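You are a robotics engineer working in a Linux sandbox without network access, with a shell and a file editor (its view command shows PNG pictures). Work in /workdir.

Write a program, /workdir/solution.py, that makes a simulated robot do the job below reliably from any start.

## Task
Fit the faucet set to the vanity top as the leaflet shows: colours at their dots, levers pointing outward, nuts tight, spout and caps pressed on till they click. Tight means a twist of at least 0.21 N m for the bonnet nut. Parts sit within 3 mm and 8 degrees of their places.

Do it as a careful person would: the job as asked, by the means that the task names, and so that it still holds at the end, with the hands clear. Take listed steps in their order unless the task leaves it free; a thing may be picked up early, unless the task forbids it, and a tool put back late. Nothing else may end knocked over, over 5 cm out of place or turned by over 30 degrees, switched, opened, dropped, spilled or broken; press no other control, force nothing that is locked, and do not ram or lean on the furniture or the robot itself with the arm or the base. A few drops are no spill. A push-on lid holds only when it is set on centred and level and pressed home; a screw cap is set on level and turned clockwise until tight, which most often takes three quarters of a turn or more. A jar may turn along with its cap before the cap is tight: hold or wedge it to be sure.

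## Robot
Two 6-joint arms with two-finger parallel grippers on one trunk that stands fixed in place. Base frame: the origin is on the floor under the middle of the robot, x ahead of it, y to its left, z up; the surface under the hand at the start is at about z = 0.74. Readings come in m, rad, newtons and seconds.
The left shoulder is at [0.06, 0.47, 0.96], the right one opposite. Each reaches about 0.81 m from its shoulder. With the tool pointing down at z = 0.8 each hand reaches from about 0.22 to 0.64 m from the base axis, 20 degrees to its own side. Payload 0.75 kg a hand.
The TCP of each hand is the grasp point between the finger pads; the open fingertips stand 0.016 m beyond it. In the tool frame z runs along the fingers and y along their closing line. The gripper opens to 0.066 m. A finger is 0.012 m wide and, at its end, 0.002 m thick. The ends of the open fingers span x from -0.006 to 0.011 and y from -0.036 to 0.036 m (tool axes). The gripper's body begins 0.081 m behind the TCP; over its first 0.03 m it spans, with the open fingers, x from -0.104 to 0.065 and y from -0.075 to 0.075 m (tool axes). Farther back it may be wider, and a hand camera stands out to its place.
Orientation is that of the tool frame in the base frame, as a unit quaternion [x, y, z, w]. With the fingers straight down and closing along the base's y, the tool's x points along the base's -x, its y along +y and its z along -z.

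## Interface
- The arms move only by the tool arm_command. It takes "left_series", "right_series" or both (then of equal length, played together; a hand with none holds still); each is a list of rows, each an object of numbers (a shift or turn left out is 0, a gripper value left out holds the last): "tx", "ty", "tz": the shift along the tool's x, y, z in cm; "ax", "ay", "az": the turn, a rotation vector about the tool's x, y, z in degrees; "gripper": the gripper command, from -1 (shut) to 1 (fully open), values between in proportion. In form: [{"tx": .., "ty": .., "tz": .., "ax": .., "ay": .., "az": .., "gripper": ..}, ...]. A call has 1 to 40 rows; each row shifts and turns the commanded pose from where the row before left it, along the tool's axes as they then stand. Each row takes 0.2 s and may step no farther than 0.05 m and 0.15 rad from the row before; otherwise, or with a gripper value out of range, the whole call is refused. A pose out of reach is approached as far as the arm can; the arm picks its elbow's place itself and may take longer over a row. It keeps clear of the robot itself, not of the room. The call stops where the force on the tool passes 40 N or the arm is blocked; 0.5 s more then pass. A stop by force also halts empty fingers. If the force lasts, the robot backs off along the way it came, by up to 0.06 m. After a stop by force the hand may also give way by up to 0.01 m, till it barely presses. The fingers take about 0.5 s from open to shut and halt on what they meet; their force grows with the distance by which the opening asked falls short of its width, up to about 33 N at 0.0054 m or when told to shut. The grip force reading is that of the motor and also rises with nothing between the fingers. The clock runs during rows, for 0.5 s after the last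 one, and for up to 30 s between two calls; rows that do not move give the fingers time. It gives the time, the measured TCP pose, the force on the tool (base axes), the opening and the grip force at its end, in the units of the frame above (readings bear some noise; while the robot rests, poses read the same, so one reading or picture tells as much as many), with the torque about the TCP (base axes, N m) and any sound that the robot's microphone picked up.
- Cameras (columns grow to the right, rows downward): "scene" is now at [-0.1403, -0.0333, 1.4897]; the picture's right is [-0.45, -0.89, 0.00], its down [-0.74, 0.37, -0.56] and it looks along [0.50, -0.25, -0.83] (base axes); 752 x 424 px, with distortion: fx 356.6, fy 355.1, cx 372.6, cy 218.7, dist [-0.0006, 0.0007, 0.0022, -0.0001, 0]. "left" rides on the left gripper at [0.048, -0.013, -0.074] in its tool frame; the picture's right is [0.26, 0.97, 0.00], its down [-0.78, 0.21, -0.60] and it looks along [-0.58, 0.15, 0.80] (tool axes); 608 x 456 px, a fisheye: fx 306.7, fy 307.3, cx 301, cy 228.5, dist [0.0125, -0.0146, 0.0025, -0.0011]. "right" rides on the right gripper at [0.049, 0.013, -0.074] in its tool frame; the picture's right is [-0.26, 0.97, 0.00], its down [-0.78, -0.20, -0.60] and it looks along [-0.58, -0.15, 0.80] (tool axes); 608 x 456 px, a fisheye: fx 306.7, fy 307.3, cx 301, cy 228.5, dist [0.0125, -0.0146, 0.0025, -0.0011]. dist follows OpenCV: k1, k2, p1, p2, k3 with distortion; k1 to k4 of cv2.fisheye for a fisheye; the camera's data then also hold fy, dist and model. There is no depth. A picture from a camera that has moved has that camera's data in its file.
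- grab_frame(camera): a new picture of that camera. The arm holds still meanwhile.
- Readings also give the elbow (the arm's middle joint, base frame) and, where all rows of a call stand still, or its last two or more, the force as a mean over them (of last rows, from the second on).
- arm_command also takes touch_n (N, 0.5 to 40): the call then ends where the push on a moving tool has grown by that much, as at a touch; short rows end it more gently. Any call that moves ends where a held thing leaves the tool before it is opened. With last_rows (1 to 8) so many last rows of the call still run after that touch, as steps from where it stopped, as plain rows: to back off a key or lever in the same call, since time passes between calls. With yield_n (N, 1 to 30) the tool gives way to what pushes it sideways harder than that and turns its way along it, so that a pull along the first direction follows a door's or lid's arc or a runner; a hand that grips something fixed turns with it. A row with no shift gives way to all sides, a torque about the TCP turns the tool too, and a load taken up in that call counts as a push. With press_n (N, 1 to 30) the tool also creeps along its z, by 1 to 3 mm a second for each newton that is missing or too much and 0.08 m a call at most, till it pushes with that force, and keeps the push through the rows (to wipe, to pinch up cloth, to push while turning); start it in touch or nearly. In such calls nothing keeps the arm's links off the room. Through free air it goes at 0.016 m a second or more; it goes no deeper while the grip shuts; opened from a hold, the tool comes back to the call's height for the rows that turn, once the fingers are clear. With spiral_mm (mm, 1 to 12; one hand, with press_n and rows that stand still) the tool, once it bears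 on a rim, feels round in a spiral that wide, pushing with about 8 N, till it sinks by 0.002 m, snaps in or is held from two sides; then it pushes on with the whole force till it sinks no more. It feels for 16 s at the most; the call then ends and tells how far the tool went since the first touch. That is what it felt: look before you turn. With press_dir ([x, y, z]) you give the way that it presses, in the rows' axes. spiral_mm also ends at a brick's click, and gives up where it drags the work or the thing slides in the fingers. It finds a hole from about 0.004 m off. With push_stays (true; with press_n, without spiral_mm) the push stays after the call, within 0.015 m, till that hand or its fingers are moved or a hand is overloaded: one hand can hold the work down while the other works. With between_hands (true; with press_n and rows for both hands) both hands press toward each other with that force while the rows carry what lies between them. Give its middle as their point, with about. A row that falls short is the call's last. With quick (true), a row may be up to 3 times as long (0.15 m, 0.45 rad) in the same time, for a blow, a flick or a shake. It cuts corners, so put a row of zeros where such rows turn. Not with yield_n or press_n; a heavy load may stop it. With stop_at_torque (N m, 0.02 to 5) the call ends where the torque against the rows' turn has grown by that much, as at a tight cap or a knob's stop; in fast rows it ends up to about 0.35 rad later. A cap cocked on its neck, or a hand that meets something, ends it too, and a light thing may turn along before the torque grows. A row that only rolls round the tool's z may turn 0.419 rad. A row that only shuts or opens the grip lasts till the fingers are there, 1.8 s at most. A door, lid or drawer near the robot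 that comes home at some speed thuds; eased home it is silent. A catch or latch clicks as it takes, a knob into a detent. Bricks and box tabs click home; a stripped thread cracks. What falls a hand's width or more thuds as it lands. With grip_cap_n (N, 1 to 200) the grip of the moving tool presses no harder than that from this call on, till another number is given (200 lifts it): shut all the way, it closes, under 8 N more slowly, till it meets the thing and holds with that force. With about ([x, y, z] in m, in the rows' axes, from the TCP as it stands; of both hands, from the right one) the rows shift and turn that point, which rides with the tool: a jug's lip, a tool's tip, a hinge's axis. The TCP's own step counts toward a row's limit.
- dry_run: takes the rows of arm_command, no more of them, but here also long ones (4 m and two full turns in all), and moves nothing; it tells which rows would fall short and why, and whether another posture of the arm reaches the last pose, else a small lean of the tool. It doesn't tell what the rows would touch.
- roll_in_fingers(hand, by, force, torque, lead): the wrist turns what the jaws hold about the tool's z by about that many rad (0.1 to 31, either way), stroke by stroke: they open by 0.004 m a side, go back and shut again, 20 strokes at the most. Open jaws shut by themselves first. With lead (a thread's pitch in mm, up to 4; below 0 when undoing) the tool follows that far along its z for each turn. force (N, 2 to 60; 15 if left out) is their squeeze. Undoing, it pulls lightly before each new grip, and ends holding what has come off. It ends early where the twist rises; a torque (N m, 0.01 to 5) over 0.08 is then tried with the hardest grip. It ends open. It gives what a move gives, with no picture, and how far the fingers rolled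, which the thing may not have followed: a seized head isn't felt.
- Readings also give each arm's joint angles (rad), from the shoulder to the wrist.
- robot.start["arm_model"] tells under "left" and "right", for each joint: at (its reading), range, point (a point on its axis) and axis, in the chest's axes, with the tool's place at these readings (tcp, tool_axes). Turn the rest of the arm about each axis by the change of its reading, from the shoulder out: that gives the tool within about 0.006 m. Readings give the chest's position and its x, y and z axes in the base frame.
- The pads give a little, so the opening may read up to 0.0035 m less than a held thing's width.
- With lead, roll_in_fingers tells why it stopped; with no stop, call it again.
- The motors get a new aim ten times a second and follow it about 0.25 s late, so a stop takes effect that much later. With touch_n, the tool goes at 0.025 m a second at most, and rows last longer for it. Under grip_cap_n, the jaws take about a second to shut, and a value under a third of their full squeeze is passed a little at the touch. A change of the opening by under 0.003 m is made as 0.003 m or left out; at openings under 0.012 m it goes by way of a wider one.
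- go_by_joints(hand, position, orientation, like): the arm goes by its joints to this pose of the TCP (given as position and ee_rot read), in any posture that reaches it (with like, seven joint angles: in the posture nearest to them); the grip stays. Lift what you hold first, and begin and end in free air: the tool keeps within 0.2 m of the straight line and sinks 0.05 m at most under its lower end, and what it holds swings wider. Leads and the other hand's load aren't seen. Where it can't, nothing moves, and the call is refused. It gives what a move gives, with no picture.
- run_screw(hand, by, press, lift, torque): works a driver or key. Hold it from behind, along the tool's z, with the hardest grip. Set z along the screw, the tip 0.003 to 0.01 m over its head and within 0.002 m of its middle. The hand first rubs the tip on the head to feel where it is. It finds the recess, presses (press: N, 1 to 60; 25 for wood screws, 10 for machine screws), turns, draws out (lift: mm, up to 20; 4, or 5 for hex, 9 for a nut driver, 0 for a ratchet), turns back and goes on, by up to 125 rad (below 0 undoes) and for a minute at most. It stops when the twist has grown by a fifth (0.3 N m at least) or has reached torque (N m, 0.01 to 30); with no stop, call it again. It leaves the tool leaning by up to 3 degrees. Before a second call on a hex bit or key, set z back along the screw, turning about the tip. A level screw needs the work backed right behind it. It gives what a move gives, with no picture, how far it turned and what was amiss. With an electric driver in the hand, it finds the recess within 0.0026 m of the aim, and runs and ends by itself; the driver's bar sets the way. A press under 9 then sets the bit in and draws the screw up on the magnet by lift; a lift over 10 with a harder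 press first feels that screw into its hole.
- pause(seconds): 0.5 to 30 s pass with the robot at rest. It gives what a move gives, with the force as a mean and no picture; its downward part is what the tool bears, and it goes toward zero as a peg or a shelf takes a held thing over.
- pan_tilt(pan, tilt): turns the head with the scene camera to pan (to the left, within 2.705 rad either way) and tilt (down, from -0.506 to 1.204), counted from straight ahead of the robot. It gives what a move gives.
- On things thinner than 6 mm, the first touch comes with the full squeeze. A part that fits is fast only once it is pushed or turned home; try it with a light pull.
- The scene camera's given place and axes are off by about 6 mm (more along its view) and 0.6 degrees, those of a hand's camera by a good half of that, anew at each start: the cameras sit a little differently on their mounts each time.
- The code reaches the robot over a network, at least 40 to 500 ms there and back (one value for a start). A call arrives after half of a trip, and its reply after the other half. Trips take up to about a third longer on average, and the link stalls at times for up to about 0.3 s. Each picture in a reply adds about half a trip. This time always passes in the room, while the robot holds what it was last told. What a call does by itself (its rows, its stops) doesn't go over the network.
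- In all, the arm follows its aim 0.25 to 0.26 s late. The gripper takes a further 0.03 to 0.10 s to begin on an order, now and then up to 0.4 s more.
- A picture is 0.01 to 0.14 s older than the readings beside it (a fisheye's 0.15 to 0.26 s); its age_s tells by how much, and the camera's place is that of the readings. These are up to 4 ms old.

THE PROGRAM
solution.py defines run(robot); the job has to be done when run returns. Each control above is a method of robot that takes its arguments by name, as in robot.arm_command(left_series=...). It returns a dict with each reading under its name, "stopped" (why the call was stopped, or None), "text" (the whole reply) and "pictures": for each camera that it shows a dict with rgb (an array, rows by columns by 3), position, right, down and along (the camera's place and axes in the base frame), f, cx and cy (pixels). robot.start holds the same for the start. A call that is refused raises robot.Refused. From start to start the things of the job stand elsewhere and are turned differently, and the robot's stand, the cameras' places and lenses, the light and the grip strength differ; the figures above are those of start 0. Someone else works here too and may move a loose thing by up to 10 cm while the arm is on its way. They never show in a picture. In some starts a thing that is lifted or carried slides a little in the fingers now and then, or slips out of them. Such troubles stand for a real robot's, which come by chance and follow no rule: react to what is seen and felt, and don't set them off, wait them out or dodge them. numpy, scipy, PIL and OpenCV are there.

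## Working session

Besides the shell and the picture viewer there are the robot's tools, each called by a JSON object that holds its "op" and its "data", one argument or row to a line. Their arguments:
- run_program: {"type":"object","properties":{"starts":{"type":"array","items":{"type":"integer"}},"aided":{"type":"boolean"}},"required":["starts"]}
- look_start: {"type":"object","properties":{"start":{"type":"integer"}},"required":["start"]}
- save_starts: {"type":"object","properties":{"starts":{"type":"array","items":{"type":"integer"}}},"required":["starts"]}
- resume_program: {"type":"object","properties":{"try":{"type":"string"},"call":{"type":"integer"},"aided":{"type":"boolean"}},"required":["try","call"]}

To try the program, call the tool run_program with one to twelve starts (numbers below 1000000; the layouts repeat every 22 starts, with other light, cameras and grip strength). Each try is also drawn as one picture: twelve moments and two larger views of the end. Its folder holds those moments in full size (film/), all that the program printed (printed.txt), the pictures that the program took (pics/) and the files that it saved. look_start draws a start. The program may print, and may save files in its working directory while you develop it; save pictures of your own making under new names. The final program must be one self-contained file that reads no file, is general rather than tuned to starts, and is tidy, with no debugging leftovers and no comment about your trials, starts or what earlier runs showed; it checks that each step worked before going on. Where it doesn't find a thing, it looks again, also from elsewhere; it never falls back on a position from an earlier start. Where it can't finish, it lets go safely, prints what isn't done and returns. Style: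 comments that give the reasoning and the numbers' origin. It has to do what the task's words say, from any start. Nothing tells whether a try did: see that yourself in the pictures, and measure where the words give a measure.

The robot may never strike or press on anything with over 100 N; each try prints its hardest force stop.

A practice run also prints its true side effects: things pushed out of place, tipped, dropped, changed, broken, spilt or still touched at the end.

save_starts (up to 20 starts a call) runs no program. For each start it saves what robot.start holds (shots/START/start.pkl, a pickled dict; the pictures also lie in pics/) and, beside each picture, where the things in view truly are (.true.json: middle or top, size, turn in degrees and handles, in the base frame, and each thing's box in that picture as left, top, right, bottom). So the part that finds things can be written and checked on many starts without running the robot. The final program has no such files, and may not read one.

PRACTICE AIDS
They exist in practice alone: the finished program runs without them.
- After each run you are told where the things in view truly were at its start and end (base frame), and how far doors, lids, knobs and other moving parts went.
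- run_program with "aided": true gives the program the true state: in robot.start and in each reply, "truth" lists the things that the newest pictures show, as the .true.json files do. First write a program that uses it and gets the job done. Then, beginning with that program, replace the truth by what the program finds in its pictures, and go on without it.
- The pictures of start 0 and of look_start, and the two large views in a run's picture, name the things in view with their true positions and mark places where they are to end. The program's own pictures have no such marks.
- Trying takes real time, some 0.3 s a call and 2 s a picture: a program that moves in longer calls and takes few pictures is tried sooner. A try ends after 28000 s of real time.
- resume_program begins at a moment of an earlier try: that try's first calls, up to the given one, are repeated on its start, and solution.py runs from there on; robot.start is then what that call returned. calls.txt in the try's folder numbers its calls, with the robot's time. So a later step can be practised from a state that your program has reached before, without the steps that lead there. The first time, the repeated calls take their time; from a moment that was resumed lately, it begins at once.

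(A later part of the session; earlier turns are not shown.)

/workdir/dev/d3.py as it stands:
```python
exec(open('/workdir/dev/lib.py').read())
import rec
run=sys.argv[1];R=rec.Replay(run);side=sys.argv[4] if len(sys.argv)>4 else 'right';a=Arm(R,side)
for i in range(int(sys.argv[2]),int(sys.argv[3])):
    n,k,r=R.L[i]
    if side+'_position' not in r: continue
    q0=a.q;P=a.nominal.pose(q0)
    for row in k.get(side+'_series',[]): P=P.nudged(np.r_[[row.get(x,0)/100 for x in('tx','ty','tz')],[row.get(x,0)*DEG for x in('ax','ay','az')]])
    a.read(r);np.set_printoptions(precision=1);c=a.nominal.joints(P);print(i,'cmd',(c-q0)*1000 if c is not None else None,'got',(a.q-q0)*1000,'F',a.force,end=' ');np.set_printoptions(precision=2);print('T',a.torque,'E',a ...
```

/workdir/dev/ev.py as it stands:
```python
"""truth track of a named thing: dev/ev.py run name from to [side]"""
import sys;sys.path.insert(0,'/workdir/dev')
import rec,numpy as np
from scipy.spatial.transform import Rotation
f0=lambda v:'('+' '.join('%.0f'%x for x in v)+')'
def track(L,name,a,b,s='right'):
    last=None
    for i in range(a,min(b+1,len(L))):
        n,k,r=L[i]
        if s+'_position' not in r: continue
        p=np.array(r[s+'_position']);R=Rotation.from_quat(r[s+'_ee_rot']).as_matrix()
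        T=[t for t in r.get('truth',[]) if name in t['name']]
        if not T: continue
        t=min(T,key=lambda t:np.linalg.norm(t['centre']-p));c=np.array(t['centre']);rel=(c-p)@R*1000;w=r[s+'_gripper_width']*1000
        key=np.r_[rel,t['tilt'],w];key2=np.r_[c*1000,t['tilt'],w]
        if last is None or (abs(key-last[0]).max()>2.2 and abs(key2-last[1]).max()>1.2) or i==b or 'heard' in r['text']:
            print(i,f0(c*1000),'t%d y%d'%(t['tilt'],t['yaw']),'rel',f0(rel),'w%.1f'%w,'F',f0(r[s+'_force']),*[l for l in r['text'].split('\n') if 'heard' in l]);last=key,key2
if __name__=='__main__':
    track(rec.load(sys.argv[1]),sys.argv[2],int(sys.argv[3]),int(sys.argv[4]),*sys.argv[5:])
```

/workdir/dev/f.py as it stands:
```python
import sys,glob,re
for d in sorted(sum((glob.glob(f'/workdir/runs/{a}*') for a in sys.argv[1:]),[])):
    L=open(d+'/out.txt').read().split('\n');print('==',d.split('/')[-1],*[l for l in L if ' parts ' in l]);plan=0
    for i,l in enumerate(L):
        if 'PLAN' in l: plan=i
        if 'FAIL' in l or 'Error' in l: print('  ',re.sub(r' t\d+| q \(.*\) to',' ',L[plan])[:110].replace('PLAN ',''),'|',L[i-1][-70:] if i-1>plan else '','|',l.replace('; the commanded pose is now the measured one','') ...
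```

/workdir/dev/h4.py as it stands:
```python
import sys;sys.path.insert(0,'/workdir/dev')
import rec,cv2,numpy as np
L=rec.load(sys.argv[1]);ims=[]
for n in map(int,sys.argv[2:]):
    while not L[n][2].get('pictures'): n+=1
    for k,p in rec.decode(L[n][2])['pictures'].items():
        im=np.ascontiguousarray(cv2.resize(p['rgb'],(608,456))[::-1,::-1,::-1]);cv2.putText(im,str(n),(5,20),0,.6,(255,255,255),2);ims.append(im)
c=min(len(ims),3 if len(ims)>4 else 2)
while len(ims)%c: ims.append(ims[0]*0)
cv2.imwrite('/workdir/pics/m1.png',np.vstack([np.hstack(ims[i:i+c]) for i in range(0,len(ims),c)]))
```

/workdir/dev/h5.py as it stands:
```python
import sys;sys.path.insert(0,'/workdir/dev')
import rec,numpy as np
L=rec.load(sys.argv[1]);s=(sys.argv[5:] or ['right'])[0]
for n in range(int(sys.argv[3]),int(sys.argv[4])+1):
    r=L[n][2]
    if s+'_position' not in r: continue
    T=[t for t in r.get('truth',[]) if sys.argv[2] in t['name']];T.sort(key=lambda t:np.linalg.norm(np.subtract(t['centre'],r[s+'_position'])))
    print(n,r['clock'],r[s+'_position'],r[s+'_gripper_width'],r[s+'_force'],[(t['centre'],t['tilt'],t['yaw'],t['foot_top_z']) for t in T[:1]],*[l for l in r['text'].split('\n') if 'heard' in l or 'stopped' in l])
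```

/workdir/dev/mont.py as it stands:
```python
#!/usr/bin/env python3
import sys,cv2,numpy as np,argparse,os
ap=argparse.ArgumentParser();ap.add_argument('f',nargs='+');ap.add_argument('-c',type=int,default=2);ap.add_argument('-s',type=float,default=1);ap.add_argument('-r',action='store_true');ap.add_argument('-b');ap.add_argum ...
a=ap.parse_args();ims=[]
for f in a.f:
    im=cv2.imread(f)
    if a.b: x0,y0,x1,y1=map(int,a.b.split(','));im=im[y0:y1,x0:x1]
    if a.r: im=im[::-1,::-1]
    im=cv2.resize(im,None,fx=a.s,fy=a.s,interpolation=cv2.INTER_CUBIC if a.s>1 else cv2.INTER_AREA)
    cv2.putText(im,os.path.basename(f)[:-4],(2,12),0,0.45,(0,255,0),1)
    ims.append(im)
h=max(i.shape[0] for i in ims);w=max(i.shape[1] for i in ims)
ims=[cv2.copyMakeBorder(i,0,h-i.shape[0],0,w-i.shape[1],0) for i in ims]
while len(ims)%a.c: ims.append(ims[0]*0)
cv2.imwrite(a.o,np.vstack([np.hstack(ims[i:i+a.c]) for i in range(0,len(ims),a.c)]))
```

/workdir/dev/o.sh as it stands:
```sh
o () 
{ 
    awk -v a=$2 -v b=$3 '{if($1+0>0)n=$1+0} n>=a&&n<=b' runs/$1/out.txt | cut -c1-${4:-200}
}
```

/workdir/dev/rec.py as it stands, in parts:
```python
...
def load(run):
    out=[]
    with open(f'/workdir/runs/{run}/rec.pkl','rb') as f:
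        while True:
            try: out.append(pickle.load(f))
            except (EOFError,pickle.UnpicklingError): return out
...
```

```bash
cd /workdir; python3 dev/f.py 027; tail -qn 3 runs/027*/out.txt | cut -c1-200
```

```text
== 027_start2 19 parts [ 0.48 -0.14  0.83]
   156 bonnet nut (423 92 740) cost (2.7)  left g0 tilt 16/0  (301 26 825) | 166   ease (-1.1 0.9 -0.7)1 167   shut 31.3 of 32.2 10.2 | 168  the bonnet nut slipped out of the fingers
   529 base ring (402 -402 740) cost (0.4)  right g0 tilt -8/0  (482 -246 825) | 537   ease (-2.4 0.1 0.0)2 538   shut 51.0 of 52.8 5.8 | 539  the base ring slipped out of the fingers
== 027_start5 19 parts [ 0.48 -0.15  0.83]
   751 base ring (300 23 825) cost (0.3)  right g0 tilt 8/0  (479 -146 825) | 761   ease (-0.2 0.3 0.2)2 762   shut 50.8 of 52.8 4.0 | 763  the base ring slipped out of the fingers
   1220 spout (615 -531 758) cost (0.2)  right g0 tilt 8/0  (479 -146 837) | 1229   ease (0.7 -0.3 0.9)1 1230   shut 26.9 of 27.0 33.4 | 1231  the spout slipped out of the fingers
== 027_start7 19 parts [ 0.48 -0.16  0.83]
   710 seal sleeve (300 15 825) cost (0.2)  right g0 tilt 0/0  (478 -156 830) | 714   sight seal sleeve 0.14/1.00 (4.7 4.7 0.1) | 714  the seal sleeve is not where it was
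   728 seal sleeve (267 41 837) cost (7.8)  right g4 tilt 56/9  (416 -326 825) | 737   ease (-0.5 -0.5 0.8)1 738   shut 0.0 of 24.2 0.1 | 738  the seal sleeve was missed
   740 seal sleeve (266 33 837) cost (9.6)  right g4 tilt -124/0  (369 -641 752) | 744   sight seal sleeve 0.18/1.00 (-11.7 -1.4 0.2) | 744  the seal sleeve is not where it was
   803 seal sleeve (528 73 790) cost (13.2)  left g4 tilt 124/0  (317 182 752) | 806   sight seal sleeve 0.10/1.00 (9.9 -15.4 4.0) | 806  the seal sleeve is not where it was
   832 seal sleeve (560 86 809) cost (inf)   |  | 832  no way was found to carry the seal sleeve
   832 seal sleeve (560 86 809) cost (inf)   |  | 832  no way was found to carry the seal sleeve
   832 seal sleeve (560 86 809) cost (inf)   |  | 832  no way was found to carry the seal sleeve
   832 seal sleeve (560 86 809) cost (inf)   |   File "/workdir/src/m_job.py", line 370, in persist |     trace('FAIL', trouble)
   832 seal sleeve (560 86 809) cost (inf)   |   File "<string>", line 14, in trace | RuntimeError: too many: no way was found to carry the seal sleeve
== 027_start8 19 parts [ 0.43 -0.3   0.83]
   77 blue cartridge (564 79 746) cost (2.1)  left g0 tilt 24/0  (377 -32 740) | 87   ease (-0.7 0.7 -3.3)1 89   shut 20.0 of 13.0 12.7 | 89  the blue cartridge was missed
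   461 base ring (225 -543 740) cost (7.1)  right g4 tilt 8/0  (366 -131 825) | 465   sight base ring 0.39/0.82 (-0.5 0.8 -0.1) | 470   ease (-0.6 0.6 0.7)-0 470  the fingers did not get down beside the base ring
   470 base ring (224 -542 740) cost (7.5)  right g4 tilt -32/0  (254 -781 740) | 473   sight base ring 0.22/0.61 (1.0 0.2 0.4) | 473  the base ring is not where it was
   470 base ring (224 -542 740) cost (7.5)  right g4 tilt -32/0  (254 -781 740) | 554   hunt base ring 0.23/0.22(561 46 772 0) | 554  the base ring is nowhere to be seen
   470 base ring (224 -542 740) cost (7.5)  right g4 tilt -32/0  (254 -781 740) |   File "/workdir/src/m_job.py", line 370, in persist |     trace('FAIL', trouble)
   470 base ring (224 -542 740) cost (7.5)  right g4 tilt -32/0  (254 -781 740) |   File "<string>", line 14, in trace | RuntimeError: too many: the base ring is nowhere to be seen
1178   ease (0.3 0.2 0.3)-1  1191   lower 14 free -1.4 max 1.4 (0.1 -0.4 -0.4)-1 (0.2 -0.2 -2.6)0 (1.2 0.3 -3.2)3
1192   press (-0.0 -0.0 -0.0)3 (1.3 0.1 -0.1)6 (1.3 -0.0 -0.3)7 (0.6 0.0 -0.5)10 (0.3 0.1 -0.9)12 (1.2 -0.1 -1.4)12 
1200   done spout | ring (478 -150 829) t0 y-136.0; sleeve (477 -150 839) t0 y-95.0
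1262   ease (-2.7 -0.3 -1.0)-11  1275   lower 14 free -11.4 max 2.9 (-0.2 0.8 -2.6)-0 (1.4 1.4 -3.8)2 (2.5 1.5 -3.9)4
1276   press (-0.0 -0.0 -0.0)4 (0.7 -0.3 -0.4)6 (0.6 -0.3 -0.5)8 (0.7 -0.5 -0.5)11 (0.9 -0.7 -0.6)13 (0.9 -0.8 -0.5)17 (0.8 -0.6 -0.7)19 (0.5 -0.5 -0.8)21 (1.0 -1.1 -2.3)20 
1287   done spout | ring (477 -150 829) t0 y-136.0; sleeve (478 -150 839) t0 y59.0
    ~~~~~^^^^^^^^^^^^^^^^^
  File "<string>", line 14, in trace
RuntimeError: too many: no way was found to carry the seal sleeve
    ~~~~~^^^^^^^^^^^^^^^^^
  File "<string>", line 14, in trace
RuntimeError: too many: the base ring is nowhere to be seen
```

```bash
cd /workdir; for s in 2 5 7 8; do ls -l --time-style=+%H:%M:%S -rt runs/027_start$s/done_*.pkl runs/027_start$s/out.txt runs/027_start$s/film.png| awk '{printf "%s:%s ",substr($7,17),$6}'; echo; grep PLAN runs/027_start$s/out.txt | tail -1 | grep -o " t[0-9]* "; done; ls -l --time-style=+%H:%M:%S -rt runs/022_start6/done_*.pkl | awk '{printf "%s ",$6}'; ls -l --time-style=+%H:%M:%S src/m_job.py
```

```text
film.png:00:00:00 done_37.pkl:05:36:23 done_96.pkl:05:37:55 done_156.pkl:05:39:35 done_380.pkl:05:48:14 done_529.pkl:05:54:34 done_591.pkl:05:57:11 done_657.pkl:05:59:29 done_719.pkl:06:01:56 done_780.pkl:06:04:21 done_845.pkl:06:05:44 done_884.pkl:06:06:31 done_919.pkl:06:07:22 done_951.pkl:06:08:04 done_984.pkl:06:08:48 done_1038.pkl:06:10:00 done_1072.pkl:06:10:36 done_1130.pkl:06:11:54 out.txt:06:13:04 done_1200.pkl:06:13:04 
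 t113 
film.png:00:00:00 done_37.pkl:05:36:32 done_94.pkl:05:37:58 done_146.pkl:05:39:25 done_360.pkl:05:47:12 done_626.pkl:05:57:50 done_664.pkl:05:58:53 done_728.pkl:06:01:28 done_817.pkl:06:04:46 done_878.pkl:06:06:06 done_941.pkl:06:07:30 done_980.pkl:06:08:22 done_1019.pkl:06:09:19 done_1052.pkl:06:09:59 done_1083.pkl:06:10:40 done_1134.pkl:06:11:43 done_1166.pkl:06:12:19 done_1220.pkl:06:13:28 out.txt:06:15:06 done_1287.pkl:06:15:06 
 t120 
film.png:00:00:00 done_37.pkl:05:36:34 done_99.pkl:05:38:07 done_155.pkl:05:39:55 done_342.pkl:05:46:35 done_526.pkl:05:54:27 done_562.pkl:05:55:44 done_623.pkl:05:58:09 done_686.pkl:05:59:56 out.txt:06:06:52 
 t121 
film.png:00:00:00 done_43.pkl:05:36:51 done_77.pkl:05:37:34 done_148.pkl:05:39:40 done_301.pkl:05:45:39 done_461.pkl:05:53:08 out.txt:06:00:47 
 t49 
03:38:25 03:39:53 03:41:05 03:45:27 03:49:13 03:50:08 03:50:58 03:51:47 03:52:25 03:53:06 03:53:48 03:54:31 03:55:14 03:56:08 03:56:59 03:57:41 03:58:28 -rw-r--r-- 1 agent agent 19329 05:33:36 src/m_job.py
```

View /workdir/runs/027_start2/film.png

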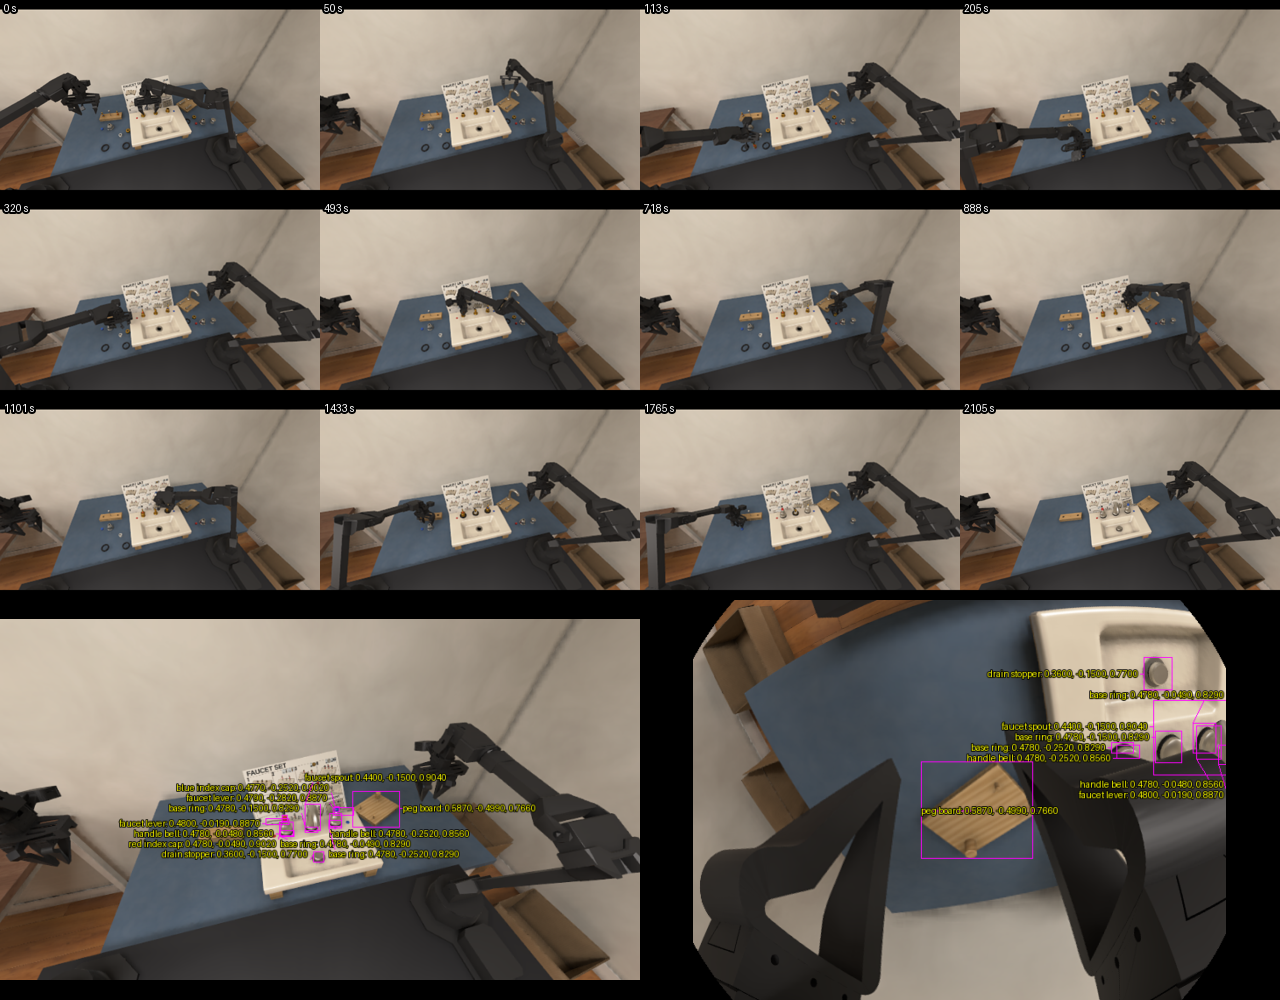

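```bash
cd /workdir; . dev/o.sh; o 027_start5 1220 1290 230; python3 dev/ev.py 027_start5 spout 1228 1288; echo;  o 027_start2 884 990 200 | grep -v vanity; python3 dev/ev.py 027_start7 sleeve 690 740; grep -c turn runs/027*/out.txt
```

```text
1220   vanity 0.61/0.68 (-0.3 -0.1 0.0)
1220   sight lift pin 0.61/1.00 (0.1 0.0 -0.1)
1220   sits (1.2 0.8 -0.1) (-1.0 1.4 -0.0)
1220   done lift pin | pin (518 -149 869) t2 y-104.0
1220 PLAN spout (615 -531 758) cost (0.2) t102 right g0 tilt 8/0 q (-0.1 0.7 1.2 0.0 1.2 -0.2) (0.7 0.5 1.2 -0.1 1.3 0.7) to (479 -146 837)
1223   sight spout 0.73/0.80 (0.1 0.6 0.1)
1229   ease (0.7 -0.3 0.9)1 1230   shut 26.9 of 27.0 33.4
1231   FAIL the spout slipped out of the fingers
1236   vanity 0.00/0.00 (0.0 -0.0 0.0)
1238   vanity 0.00/0.00 (0.0 -0.0 0.0)
1240   vanity 0.00/0.00 (0.0 -0.0 0.0)
1240   hunt spout 0.67/0.83(576 -533 826 0) 0.00/0.83(577 -533 827 0) 0.55/0.75(577 -535 826 0)
1242   vanity 0.00/0.00 (0.0 -0.0 0.0)
1244   vanity 0.00/0.00 (0.0 -0.0 0.0)
1246   vanity 0.00/0.00 (0.0 -0.0 0.0)
1246   hunt spout 0.72/0.83(577 -533 826 0) 0.00/0.83(577 -533 827 0) 0.53/0.66(577 -535 826 0)
1246   sight spout 0.77/1.00 (0.6 -0.0 0.1)
1246   sight spout 0.82/1.00 (-0.4 -0.1 -0.2)
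1246   sight spout 0.84/1.00 (-0.1 0.2 -0.1)
1246 PLAN spout (615 -530 757) cost (0.2) t120 right g0 tilt 8/0 q (-0.1 0.7 1.2 0.0 1.2 -0.2) (0.7 0.5 1.2 -0.1 1.3 0.7) to (479 -146 837)
1249   sight spout 0.77/0.79 (0.8 -0.2 0.2)
1255   ease (-0.1 -0.3 0.1)1 1256   shut 26.9 of 27.0 33.1
1259   hand 0.60/0.76 (-0.4 0.8 3.4) d (-4.2 0.8 1.3) rot (0.5 -0.1 -0.7) w26.9
1259   vanity 0.87/0.20 (-0.3 0.1 0.0)
1262   ease (-2.7 -0.3 -1.0)-11  1275   lower 14 free -11.4 max 2.9 (-0.2 0.8 -2.6)-0 (1.4 1.4 -3.8)2 (2.5 1.5 -3.9)4
1276   press (-0.0 -0.0 -0.0)4 (0.7 -0.3 -0.4)6 (0.6 -0.3 -0.5)8 (0.7 -0.5 -0.5)11 (0.9 -0.7 -0.6)13 (0.9 -0.8 -0.5)17 (0.8 -0.6 -0.7)19 (0.5 -0.5 -0.8)21 (1.0 -1.1 -2.3)20 
1287   done spout | ring (477 -150 829) t0 y-136.0; sleeve (478 -150 839) t0 y59.0
1228 (574 -537 829) t0 y-85 rel (38 -1 38) w42.0 F (-3 0 4)
1230 (574 -537 829) t0 y-85 rel (39 -1 34) w26.9 F (-3 0 5)
1231 (574 -536 829) t0 y-85 rel (45 0 71) w0.0 F (3 -0 0)
1233 (574 -536 829) t0 y-85 rel (44 0 66) w43.4 F (3 -0 0)
1235 (574 -536 829) t0 y-85 rel (-20 4 130) w65.5 F (7 -1 -2)
1250 (574 -536 829) t0 y-85 rel (47 -3 87) w43.4 F (-15 2 -2)
1256 (574 -536 829) t0 y-85 rel (38 -1 33) w26.9 F (0 0 5)
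1258 (441 -147 946) t4 y-90 rel (37 -1 37) w26.9 F (16 15 -1)
1284 (438 -150 903) t2 y-90 rel (37 -2 33) w26.9 F (7 4 26) heard: snap
1286 (440 -150 904) t0 y-90 rel (36 -1 33) w43.0 F (-4 -4 -3)
1288 (440 -150 904) t0 y-90 rel (-133 328 182) w43.0 F (6 -0 2)

884   sight handle bell 0.76/1.00 (1.1 0.6 -0.2)
884   sits (0.6 0.5 -0.2) (0.1 -1.1 0.0)
884   done handle bell | cartridge (477 -252 867) t0 y-166.0; bell (478 -252 856) t0 y-47.0; ring (478 -252 829) t0 y18.0; nut (478 -252 853) t0 y-51.0
884 PLAN lever (601 -414 758) cost (1.6) t91 right g0 tilt 8/0 q (0.2 0.9 1.2 -0.2 1.1 1.8) (0.8 0.9 0.7 0.0 1.4 -0.3) to (481 -43 879)
887   sight lever 0.52/1.00 (-0.4 -0.9 -0.4)
893   ease (-0.7 -0.8 -1.1)2 894   shut 23.0 of 23.6 17.9
898   hand 0.60/0.60 (4.2 -0.4 9.7) d (-0.4 -0.4 -0.1) rot (0.0 4.8 -0.2) w23.0
901   ease (-1.8 -0.2 -4.3)-3  911   lower 11 free -2.5 max 1.8 (0.9 0.2 0.7)1 (1.0 0.3 -1.8)2 (1.1 0.4 -2.0)4
917   sight lever 0.59/1.00 (1.4 0.3 -1.4)
917   sits (3.7 0.6 -2.8) (2.9 2.7 -3.8)
919   sight lever 0.53/1.00 (-1.4 -1.3 1.1)
919   sits (2.6 -0.3 -1.5) (3.4 2.3 -3.6)
919   done lever | cartridge (478 -49 867) t0 y-124.0; bell (478 -48 856) t0 y-156.0; lever (480 -19 886) t4 y85.0; ring (478 -49 829) t0 y-148.0; nut (478 -48 853) t0 y-104.0
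919 PLAN lever (529 -450 758) cost (0.4) t93 right g0 tilt 0/0 q (0.1 0.6 1.6 -0.0 0.9 -1.5) (0.5 0.5 1.4 -0.0 1.2 -0.6) to (482 -246 879)
922   sight lever 0.50/1.00 (-2.9 -0.3 -0.4)
927   ease (-1.2 -0.3 0.3)2 928   shut 23.0 of 23.6 17.2
931   hand 0.53/0.81 (4.5 -0.2 12.1) d (0.9 -0.2 0.9) rot (-0.2 0.2 0.1) w23.0
935   ease (-1.0 -0.2 -0.9)1  945   lower 11 free 0.6 max 1.0 (0.3 0.2 1.7)1 (0.3 0.2 -1.0)1 (0.6 0.4 -1.7)5
951   sight lever 0.57/0.94 (0.6 1.8 -0.7)
951   sits (2.3 1.5 -1.6) (-1.9 1.7 2.9)
951   done lever | cartridge (477 -252 867) t0 y-166.0; bell (478 -252 856) t0 y-47.0; ring (478 -252 829) t0 y18.0; nut (478 -252 853) t0 y-51.0
951 PLAN red cap (360 -461 740) cost (0.9) t95 right g0 tilt 16/0 q (-0.2 0.3 2.4 0.6 0.5 -2.1) (0.8 0.7 1.0 -0.0 1.1 -0.1) to (481 -43 897)
954   sight red cap 0.89/1.00 (-0.0 -0.3 0.7)
960   ease (-1.8 -0.9 -0.4)-1 961   shut 17.5 of 18.0 7.6
964   hand 0.78/0.64 (3.2 -0.1 12.0) d (0.7 -0.1 0.0) rot (-0.0 0.1 0.0) w17.5
967   ease (-0.6 0.3 0.1)-1  975   lower 9 free -1.2 max 1.5 (0.8 -0.3 1.6)0 (0.7 -0.1 0.8)1 (1.5 0.4 -1.6)3
976   press (-0.0 -0.0 -0.0)3 (-0.1 -0.0 -0.1)5 (-0.1 -0.0 -0.2)8 (-0.1 -0.0 -0.2)10 (-0.1 -0.0 -0.4)12 (-0.7 -0.2 -1.3)16 
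984   done red cap | cartridge (478 -49 867) t0 y-124.0; bell (478 -48 856) t0 y-156.0; lever (480 -19 887) t1 y85.0; ring (478 -49 829) t0 y-148.0; nut (478 -48 853) t0 y-104.0; cap (478 -49 902) t0 
984 PLAN blue cap (490 294 740) cost (1.8) t100 left g0 tilt 0/0 q (-0.4 0.7 1.6 -0.1 0.9 0.1) (-1.0 0.7 1.3 -0.1 1.2 -0.0) to (301 26 825)
988   sight blue cap 0.75/1.00 (2.2 -0.4 -0.2)
691 (240 153 749) t0 y-74 rel (66 588 379) w66.1 F (4 0 1)
697 (241 151 749) t0 y-74 rel (64 586 379) w66.1 F (4 1 0)
698 (240 152 783) t0 y-74 rel (64 590 346) w66.1 F (3 1 0)
699 (300 24 851) t1 y31 rel (2 468 269) w66.1 F (3 1 1)
701 (297 22 849) t1 y31 rel (5 466 271) w66.1 F (3 0 1)
702 (297 23 846) t0 y31 rel (5 466 274) w66.1 F (2 -1 0)
703 (297 23 842) t1 y31 rel (5 466 278) w66.1 F (3 1 1)
704 (297 22 837) t1 y31 rel (5 465 282) w66.1 F (3 0 0)
706 (298 20 834) t0 y31 rel (4 462 285) w66.1 F (3 0 1)
713 (346 6 834) t0 y35 rel (-11 -49 38) w66.1 F (-7 -15 0)
733 (346 6 834) t0 y35 rel (74 12 89) w33.1 F (-2 -11 0)
738 (346 6 834) t0 y35 rel (87 8 64) w0.0 F (0 1 4)
740 (346 6 834) t0 y35 rel (87 8 64) w33.8 F (-1 -2 1)
runs/027_start2/out.txt:18
runs/027_start5/out.txt:24
runs/027_start7/out.txt:19
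runs/027_start8/out.txt:15
```

```bash
cd /workdir; python3 dev/h4.py 027_start7 714 716 ; cp pics/m1.png /tmp/a.png; python3 dev/h4.py 027_start8 465 475; python3 -c "
import cv2,numpy as np;cv2.imwrite('pics/m1.png',np.vstack([cv2.imread('/tmp/a.png'),cv2.imread('pics/m1.png')]))"
```

```text
(no output)
```

View /workdir/pics/m1.png

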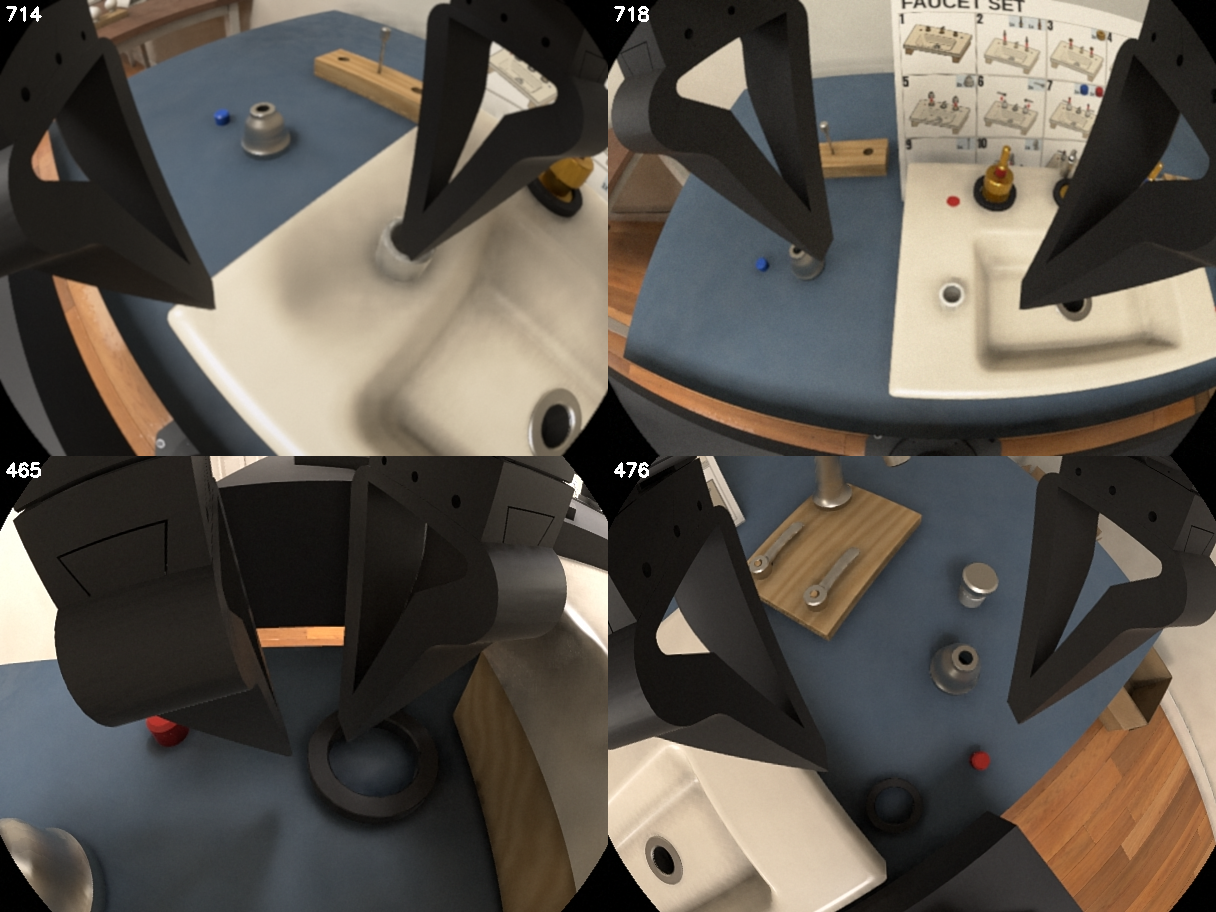

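```bash
cd /workdir; cat dev/g3.py; cat > dev/h7.py <<'E'
"""in-hand slides per call"""
import sys,glob;sys.path.insert(0,'/workdir/dev')
import rec,numpy as np
from scipy.spatial.transform import Rotation
N=np.linalg.norm
for d in sorted(sum((glob.glob(f'/workdir/runs/{a}*') for a in sys.argv[1:]),[])):
    run=d.split('/')[-1];L=rec.load(run);out=[];grips=0
    for s in ('left','right'):
        held=None
        for n,(nm,k,r) in enumerate(L):
            if s+'_series' not in k: continue
            g=k[s+'_series'][0].get('gripper');p=np.array(r[s+'_position']);R=Rotation.from_quat(r[s+'_ee_rot']).as_matrix()
            T=[t for t in r.get('truth',[]) if 'centre' in t and 'block' not in t['name'] and 'board' not in t['name']]
            if g is not None:
                held=None
                if g==-1 and T:
                    t=min(T,key=lambda t:N(t['centre']-p));held=t['name'];rel=(t['centre']-p)@R;n0=n;pp=p
                continue
            T=[t for t in T if t['name']==held]
            if not T: continue
            t=min(T,key=lambda t:N(t['centre']-p));new=(t['centre']-p)@R
            if n-n0<5 and p[2]-pp[2]>.02 and N(p-pp)<.05: grips+=1
            if N(new-rel)>.008 and N(p-pp)>.015 or 'left the tool' in r['text']: out.append('%d+%d %s %.0fmm(of %.0f) t%d%s'%(n0,n-n0,held.split()[-1],N(new-rel)*1000,N(p-pp)*1000,t['tilt'],' OUT'*('left the tool' in r['text'])))
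            rel=new;pp=p
    print(run,grips,'; '.join(out))
E
python3 dev/h7.py 021 022 026 027; python3 dev/g3.py 026_start0 027_start{2,5,7,8}
```

```text
"""things that moved while no hand was near"""
import sys;sys.path.insert(0,'/workdir/dev')
import rec,numpy as np,glob
f0=lambda v:'('+' '.join('%.0f'%x for x in v)+')'
for d in sorted(sum((glob.glob(f'/workdir/runs/{a}*') for a in sys.argv[1:]),[])):
    run=d.split('/')[-1];L=rec.load(run);seen={}
    for i,(n,k,r) in enumerate(L):
        if 'right_position' not in r: continue
        H=np.array([r['right_position'],r['left_position']])
        for t in r.get('truth',[]):
            if 'centre' not in t: continue
            c=np.array(t['centre']);S=seen.setdefault(t['name'],[])
            if all(np.linalg.norm(c-s)>.006 for s in S):
                if i>40 and np.linalg.norm(H-c,axis=1).min()>.05: print(run,i,t['name'],f0(c*1000),'hands',f0(H[0]*1000),f0(H[1]*1000))
                S.append(c)
021_start0 4 
021_start1 1 
021_start18 4 267+2 nut 164mm(of 92) t180 OUT
021_start4 4 
022_start1 20 68+6 cartridge 13mm(of 264) t8; 126+6 cartridge 15mm(of 429) t2; 856+2 stopper 11mm(of 493) t1; 919+2 spout 10mm(of 434) t3
022_start10 4 
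022_start13 16 521+2 ring 9mm(of 468) t3; 728+2 stopper 9mm(of 429) t1
022_start15 10 88+1 cartridge 32mm(of 32) t2 OUT; 48+2 cartridge 15mm(of 246) t1
022_start16 16 469+2 ring 8mm(of 483) t1; 506+2 sleeve 9mm(of 421) t2
022_start3 14 80+2 cartridge 11mm(of 358) t2; 574+2 pin 15mm(of 243) t58; 574+3 pin 18mm(of 90) t1; 380+2 sleeve 9mm(of 329) t5
022_start6 19 68+6 cartridge 9mm(of 268) t2; 124+6 cartridge 9mm(of 430) t1; 160+2 nut 12mm(of 212) t2; 554+2 ring 14mm(of 468) t2; 698+2 lever 10mm(of 415) t4; 761+2 cap 10mm(of 577) t2; 796+2 cap 9mm(of 441) t1; 829+2 stopper 12mm(of 477) t2; 861+2 pin 15mm(of 352) t2; 894+2 spout 9mm(of 403) t2
022_start8 5 81+1 cartridge 24mm(of 28) t1
026_start0 23 81+1 cartridge 15mm(of 32) t0; 515+1 nut 33mm(of 33) t0; 515+2 nut 66mm(of 66) t0; 563+1 nut 35mm(of 35) t0 OUT; 587+1 nut 35mm(of 35) t0; 587+2 nut 62mm(of 61) t0; 636+1 nut 34mm(of 34) t0; 636+2 nut 64mm(of 64) t0; 684+1 nut 37mm(of 37) t0 OUT; 708+1 nut 35mm(of 35) t0; 708+2 nut 63mm(of 63) t0; 756+1 nut 37mm(of 37) t0; 756+2 nut 61mm(of 61) t0; 846+1 nut 33mm(of 33) t0; 846+2 nut 66mm(of 66) t0; 894+1 ring 37mm(of 37) t0; 894+2 ring 63mm(of 62) t0; 920+1 nut 35mm(of 35) t0; 920+2 nut 65mm(of 64) t0; 967+1 nut 33mm(of 33) t0; 967+2 nut 65mm(of 65) t0; 1016+1 nut 35mm(of 35) t0; 1016+2 nut 63mm(of 63) t0; 1063+1 nut 36mm(of 36) t0; 1063+2 nut 63mm(of 63) t0; 1111+1 nut 35mm(of 35) t0; 1111+2 nut 62mm(of 61) t0; 1160+1 nut 34mm(of 34) t0; 1160+2 nut 66mm(of 66) t0
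026_start2 2 
027_start2 28 167+1 nut 35mm(of 35) t0 OUT; 1083+2 pin 30mm(of 260) t35; 1083+3 pin 14mm(of 95) t1; 538+1 ring 36mm(of 36) t0 OUT; 1139+1 lever 29mm(of 24) t1; 1139+2 lever 200mm(of 437) t1; 1139+33 lever 37mm(of 36) t1
027_start5 28 105+1 cartridge 20mm(of 32) t0; 827+2 sleeve 9mm(of 121) t0; 762+1 ring 34mm(of 34) t0 OUT; 1230+1 spout 37mm(of 37) t0 OUT
027_start7 13 51+2 cartridge 15mm(of 315) t1; 697+2 sleeve 13mm(of 158) t1
027_start8 5 
027_start2 168 bonnet nut (413 89 749) hands (293 -478 1078) (424 97 798)
027_start2 1105 lift pin (278 119 925) hands (276 120 979) (314 159 943)
027_start5 779 drilled block (514 184 754) hands (291 -477 1078) (264 31 939)
027_start5 780 peg board (567 -477 766) hands (291 -477 1078) (298 463 1076)
027_start5 791 leaflet (686 -61 873) hands (480 -151 934) (297 463 1076)
027_start5 1257 faucet spout (572 -537 856) hands (605 -535 895) (297 462 1077)
027_start5 1258 faucet spout (441 -147 946) hands (472 -146 987) (297 462 1077)
027_start5 1260 faucet spout (438 -154 945) hands (469 -155 987) (297 462 1077)
027_start5 1263 faucet spout (437 -150 939) hands (467 -150 980) (297 462 1077)
027_start5 1266 faucet spout (437 -150 932) hands (468 -150 974) (297 462 1077)
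027_start5 1268 faucet spout (436 -150 922) hands (467 -151 964) (297 462 1077)
027_start5 1270 faucet spout (437 -149 913) hands (467 -150 955) (297 462 1077)
027_start5 1272 faucet spout (437 -149 906) hands (467 -149 948) (297 462 1077)
027_start7 713 seal sleeve (346 6 834) hands (300 21 874) (294 477 1074)
```

```bash
cd /workdir; python3 dev/mont.py -c 5 -s 1.4 runs/027_start2/tr/0{887,898,917,919,922,931,951}* $(ls runs/027_start5/tr/* | awk -F/ '$4+0>941 && $4+0<=1019'); . dev/o.sh;  o 027_start5 941 1019 200 | grep "lever\|hand\|sits"; python3 dev/h5.py 027_start2 lever 893 900 | cut -c1-150; python3 dev/d3.py 027_start2 1084 1088 left; o 027_start2 1072 1130 200
```

```text
941   sight handle bell 0.78/1.00 (0.1 0.9 -1.0)
941   sits (0.5 1.1 -1.0) (-0.6 1.0 0.0)
941   done handle bell | cartridge (477 -49 867) t0 y-136.0; bell (478 -48 856) t0 y-140.0; ring (478 -48 829) t0 y-129.0; nut (478 -48 853) t0 y-104.0
941 PLAN handle bell (435 -547 740) cost (0.2) t78 right g0 tilt 0/0 q (-0.2 0.5 2.0 -0.0 0.7 0.6) (0.5 0.5 1.5 -0.0 1.2 -0.0) to (480 -248 833)
944   sight handle bell 0.65/1.00 (0.9 0.6 0.7)
954   hand 0.68/0.84 (3.3 -0.0 8.2) d (0.4 -0.0 -0.7) rot (0.1 0.2 0.0) w42.7
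980   sight handle bell 0.73/1.00 (0.8 0.9 -0.6)
980   sits (0.7 0.9 -0.6) (-0.1 -0.1 0.0)
980   done handle bell | cartridge (477 -251 867) t0 y-155.0; bell (478 -251 856) t0 y-36.0; ring (478 -251 829) t0 y-78.0; nut (478 -252 853) t0 y167.0
980 PLAN lever (524 -407 758) cost (2.0) t82 right g0 tilt -8/0 q (0.2 0.7 1.6 -0.2 0.9 -1.3) (0.8 0.9 0.7 0.1 1.5 2.4) to (479 -45 879)
983   sight lever 0.57/0.96 (0.2 0.2 -0.3)
994   hand 0.58/0.74 (4.4 -0.2 11.0) d (0.6 -0.2 -0.2) rot (-0.2 0.4 0.9) w22.7
1019   sight lever 0.57/1.00 (1.3 -1.1 -1.0)
1019   sits (2.8 -0.8 -2.2) (2.2 2.1 -2.5)
1019   done lever | cartridge (477 -49 867) t0 y-136.0; bell (478 -48 856) t0 y-140.0; lever (478 -19 886) t4 y89.0; ring (478 -48 829) t0 y-129.0; nut (478 -48 853) t0 y-104.0
1019 PLAN lever (604 -400 757) cost (0.3) t84 right g0 tilt 0/0 q (0.1 0.9 1.1 -0.0 1.2 -1.0) (0.5 0.5 1.4 -0.0 1.2 -0.5) to (480 -248 879)
893 1608.2 [0.5934, -0.4209, 0.7776] 0.0394 [-1.7, 0.6, 3.1] [([0.609, -0.446, 0.766], 2, -64.0, [0.756, 0.775])]
894 1610.2 [0.5936, -0.4215, 0.7762] 0.023 [4.3, 0.2, 4.0] [([0.606, -0.447, 0.766], 1, -67.0, [0.757, 0.775])]
895 1612.1 [0.5923, -0.4213, 0.8075] 0.023 [0.6, -0.2, -8.0] [([0.604, -0.447, 0.797], 1, -67.0, [0.788, 0.806])]
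896 1620.8 [0.485, -0.0541, 0.9698] 0.023 [-14.2, -13.1, -4.2] [([0.488, -0.029, 0.957], 4, 82.0, [0.946, 0.968])]
897 1622.4 [0.4767, -0.0451, 0.9336] 0.023 [21.5, 21.6, 3.5] [([0.477, -0.02, 0.92], 4, 86.0, [0.909, 0.931])]
899 1624.5 [0.4773, -0.0483, 0.9327] 0.023 [19.9, 19.1, 1.6] [([0.478, -0.022, 0.922], 2, 86.0, [0.912, 0.931])]
900 1625.7 [0.4767, -0.0456, 0.9334] 0.023 [15.9, 15.1, 0.9] [([0.478, -0.019, 0.922], 2, 86.0, [0.913, 0.932])]
1084 cmd [-55.5 -59.3 -35.4   9.  100.  -56.3] got [  51.2  772.8  -77.3  968.8 -800.8 2014.9] F [ 8.3 -6.  -7.7] T [-0.04 -0.09 -0.15] E [-3.8  -0.14  0.15]
1085 cmd [   48.8  -415.1   462.3 -1527.8   189.6 -1748.2] got [   48.7  -432.    463.6 -1510.8   192.9 -1743.1] F [ 9.  -7.  -3.7] T [ 0.1  -0.02 -0.12] E [-2.39  1.15 -0.05]
1086 cmd [  17.8 -132.4  167.7 -541.7   59.9 -675.1] got [  14.7 -133.7  168.8 -545.6   51.1 -679.7] F [ 8.3 -5.9 -4.8] T [ 0.11 -0.14  0.  ] E [-2.67  0.78  0.12]
1072   vanity 0.55/0.70 (0.2 0.1 0.6)
1072   sight drain stopper 0.74/1.00 (1.7 0.9 -0.5)
1072   sits (1.5 1.0 -0.5) (-0.3 0.0 -0.0)
1072   done drain stopper | stopper (360 -150 770) t0 y-51.0
1072 PLAN lift pin (599 226 746) cost (6.0) t110 left g0 tilt -48/0 q (-0.6 0.9 1.4 1.0 0.8 1.3) (-0.6 0.3 2.0 -1.1 1.1 -1.0) to (280 124 850)
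1076   sight lift pin 0.75/1.00 (-1.6 1.0 0.4)
1082   ease (0.4 0.0 1.0)1 1083   shut 4.1 of 4.9 13.9
1087   hand 0.83/0.67 (2.7 -0.1 8.1) d (-0.3 -0.1 -0.3) rot (0.1 -0.2 0.2) w4.1
1087   vanity 0.68/0.20 (0.1 -0.2 0.3)
1092   ease (0.1 -0.6 -0.2)-1 1092 PLAN lift pin (280 124 854) cost (1.8) t112 right g0 tilt 32/0 q (1.3 0.6 1.1 -0.1 0.9 0.2) (0.6 0.4 1.6 -0.1 0.6 0.1) to (521 -144 825)
1095   sight lift pin 0.90/0.41 (-0.4 1.0 -0.3)
1100   ease (-0.2 -0.4 0.8)1 1101   shut 12.2 of 13.0 9.8
1108   hand 0.77/0.72 (5.4 -0.0 10.1) d (1.4 -0.0 0.1) rot (-0.3 -0.1 0.5) w12.2
1108   vanity 0.68/0.24 (-0.1 -0.1 -0.1)
1113   ease (0.1 0.5 -1.2)0  1124   lower 12 free 0.4 max 2.2 (0.2 -1.2 -0.1)1 (1.0 0.1 -0.6)2 (2.0 0.9 -0.7)4
1130   vanity 0.59/0.68 (-0.1 -0.2 -0.0)
1130   sight lift pin 0.61/1.00 (0.4 -0.4 0.9)
1130   sits (1.0 0.4 0.8) (-1.0 0.8 -0.0)
1130   done lift pin | pin (518 -149 869) t2 y88.0
1130 PLAN spout (659 -531 758) cost (0.5) t113 right g0 tilt 16/0 q (-0.2 0.8 1.0 0.2 1.1 -0.8) (0.7 0.4 1.3 -0.2 1.1 0.7) to (482 -144 837)
```

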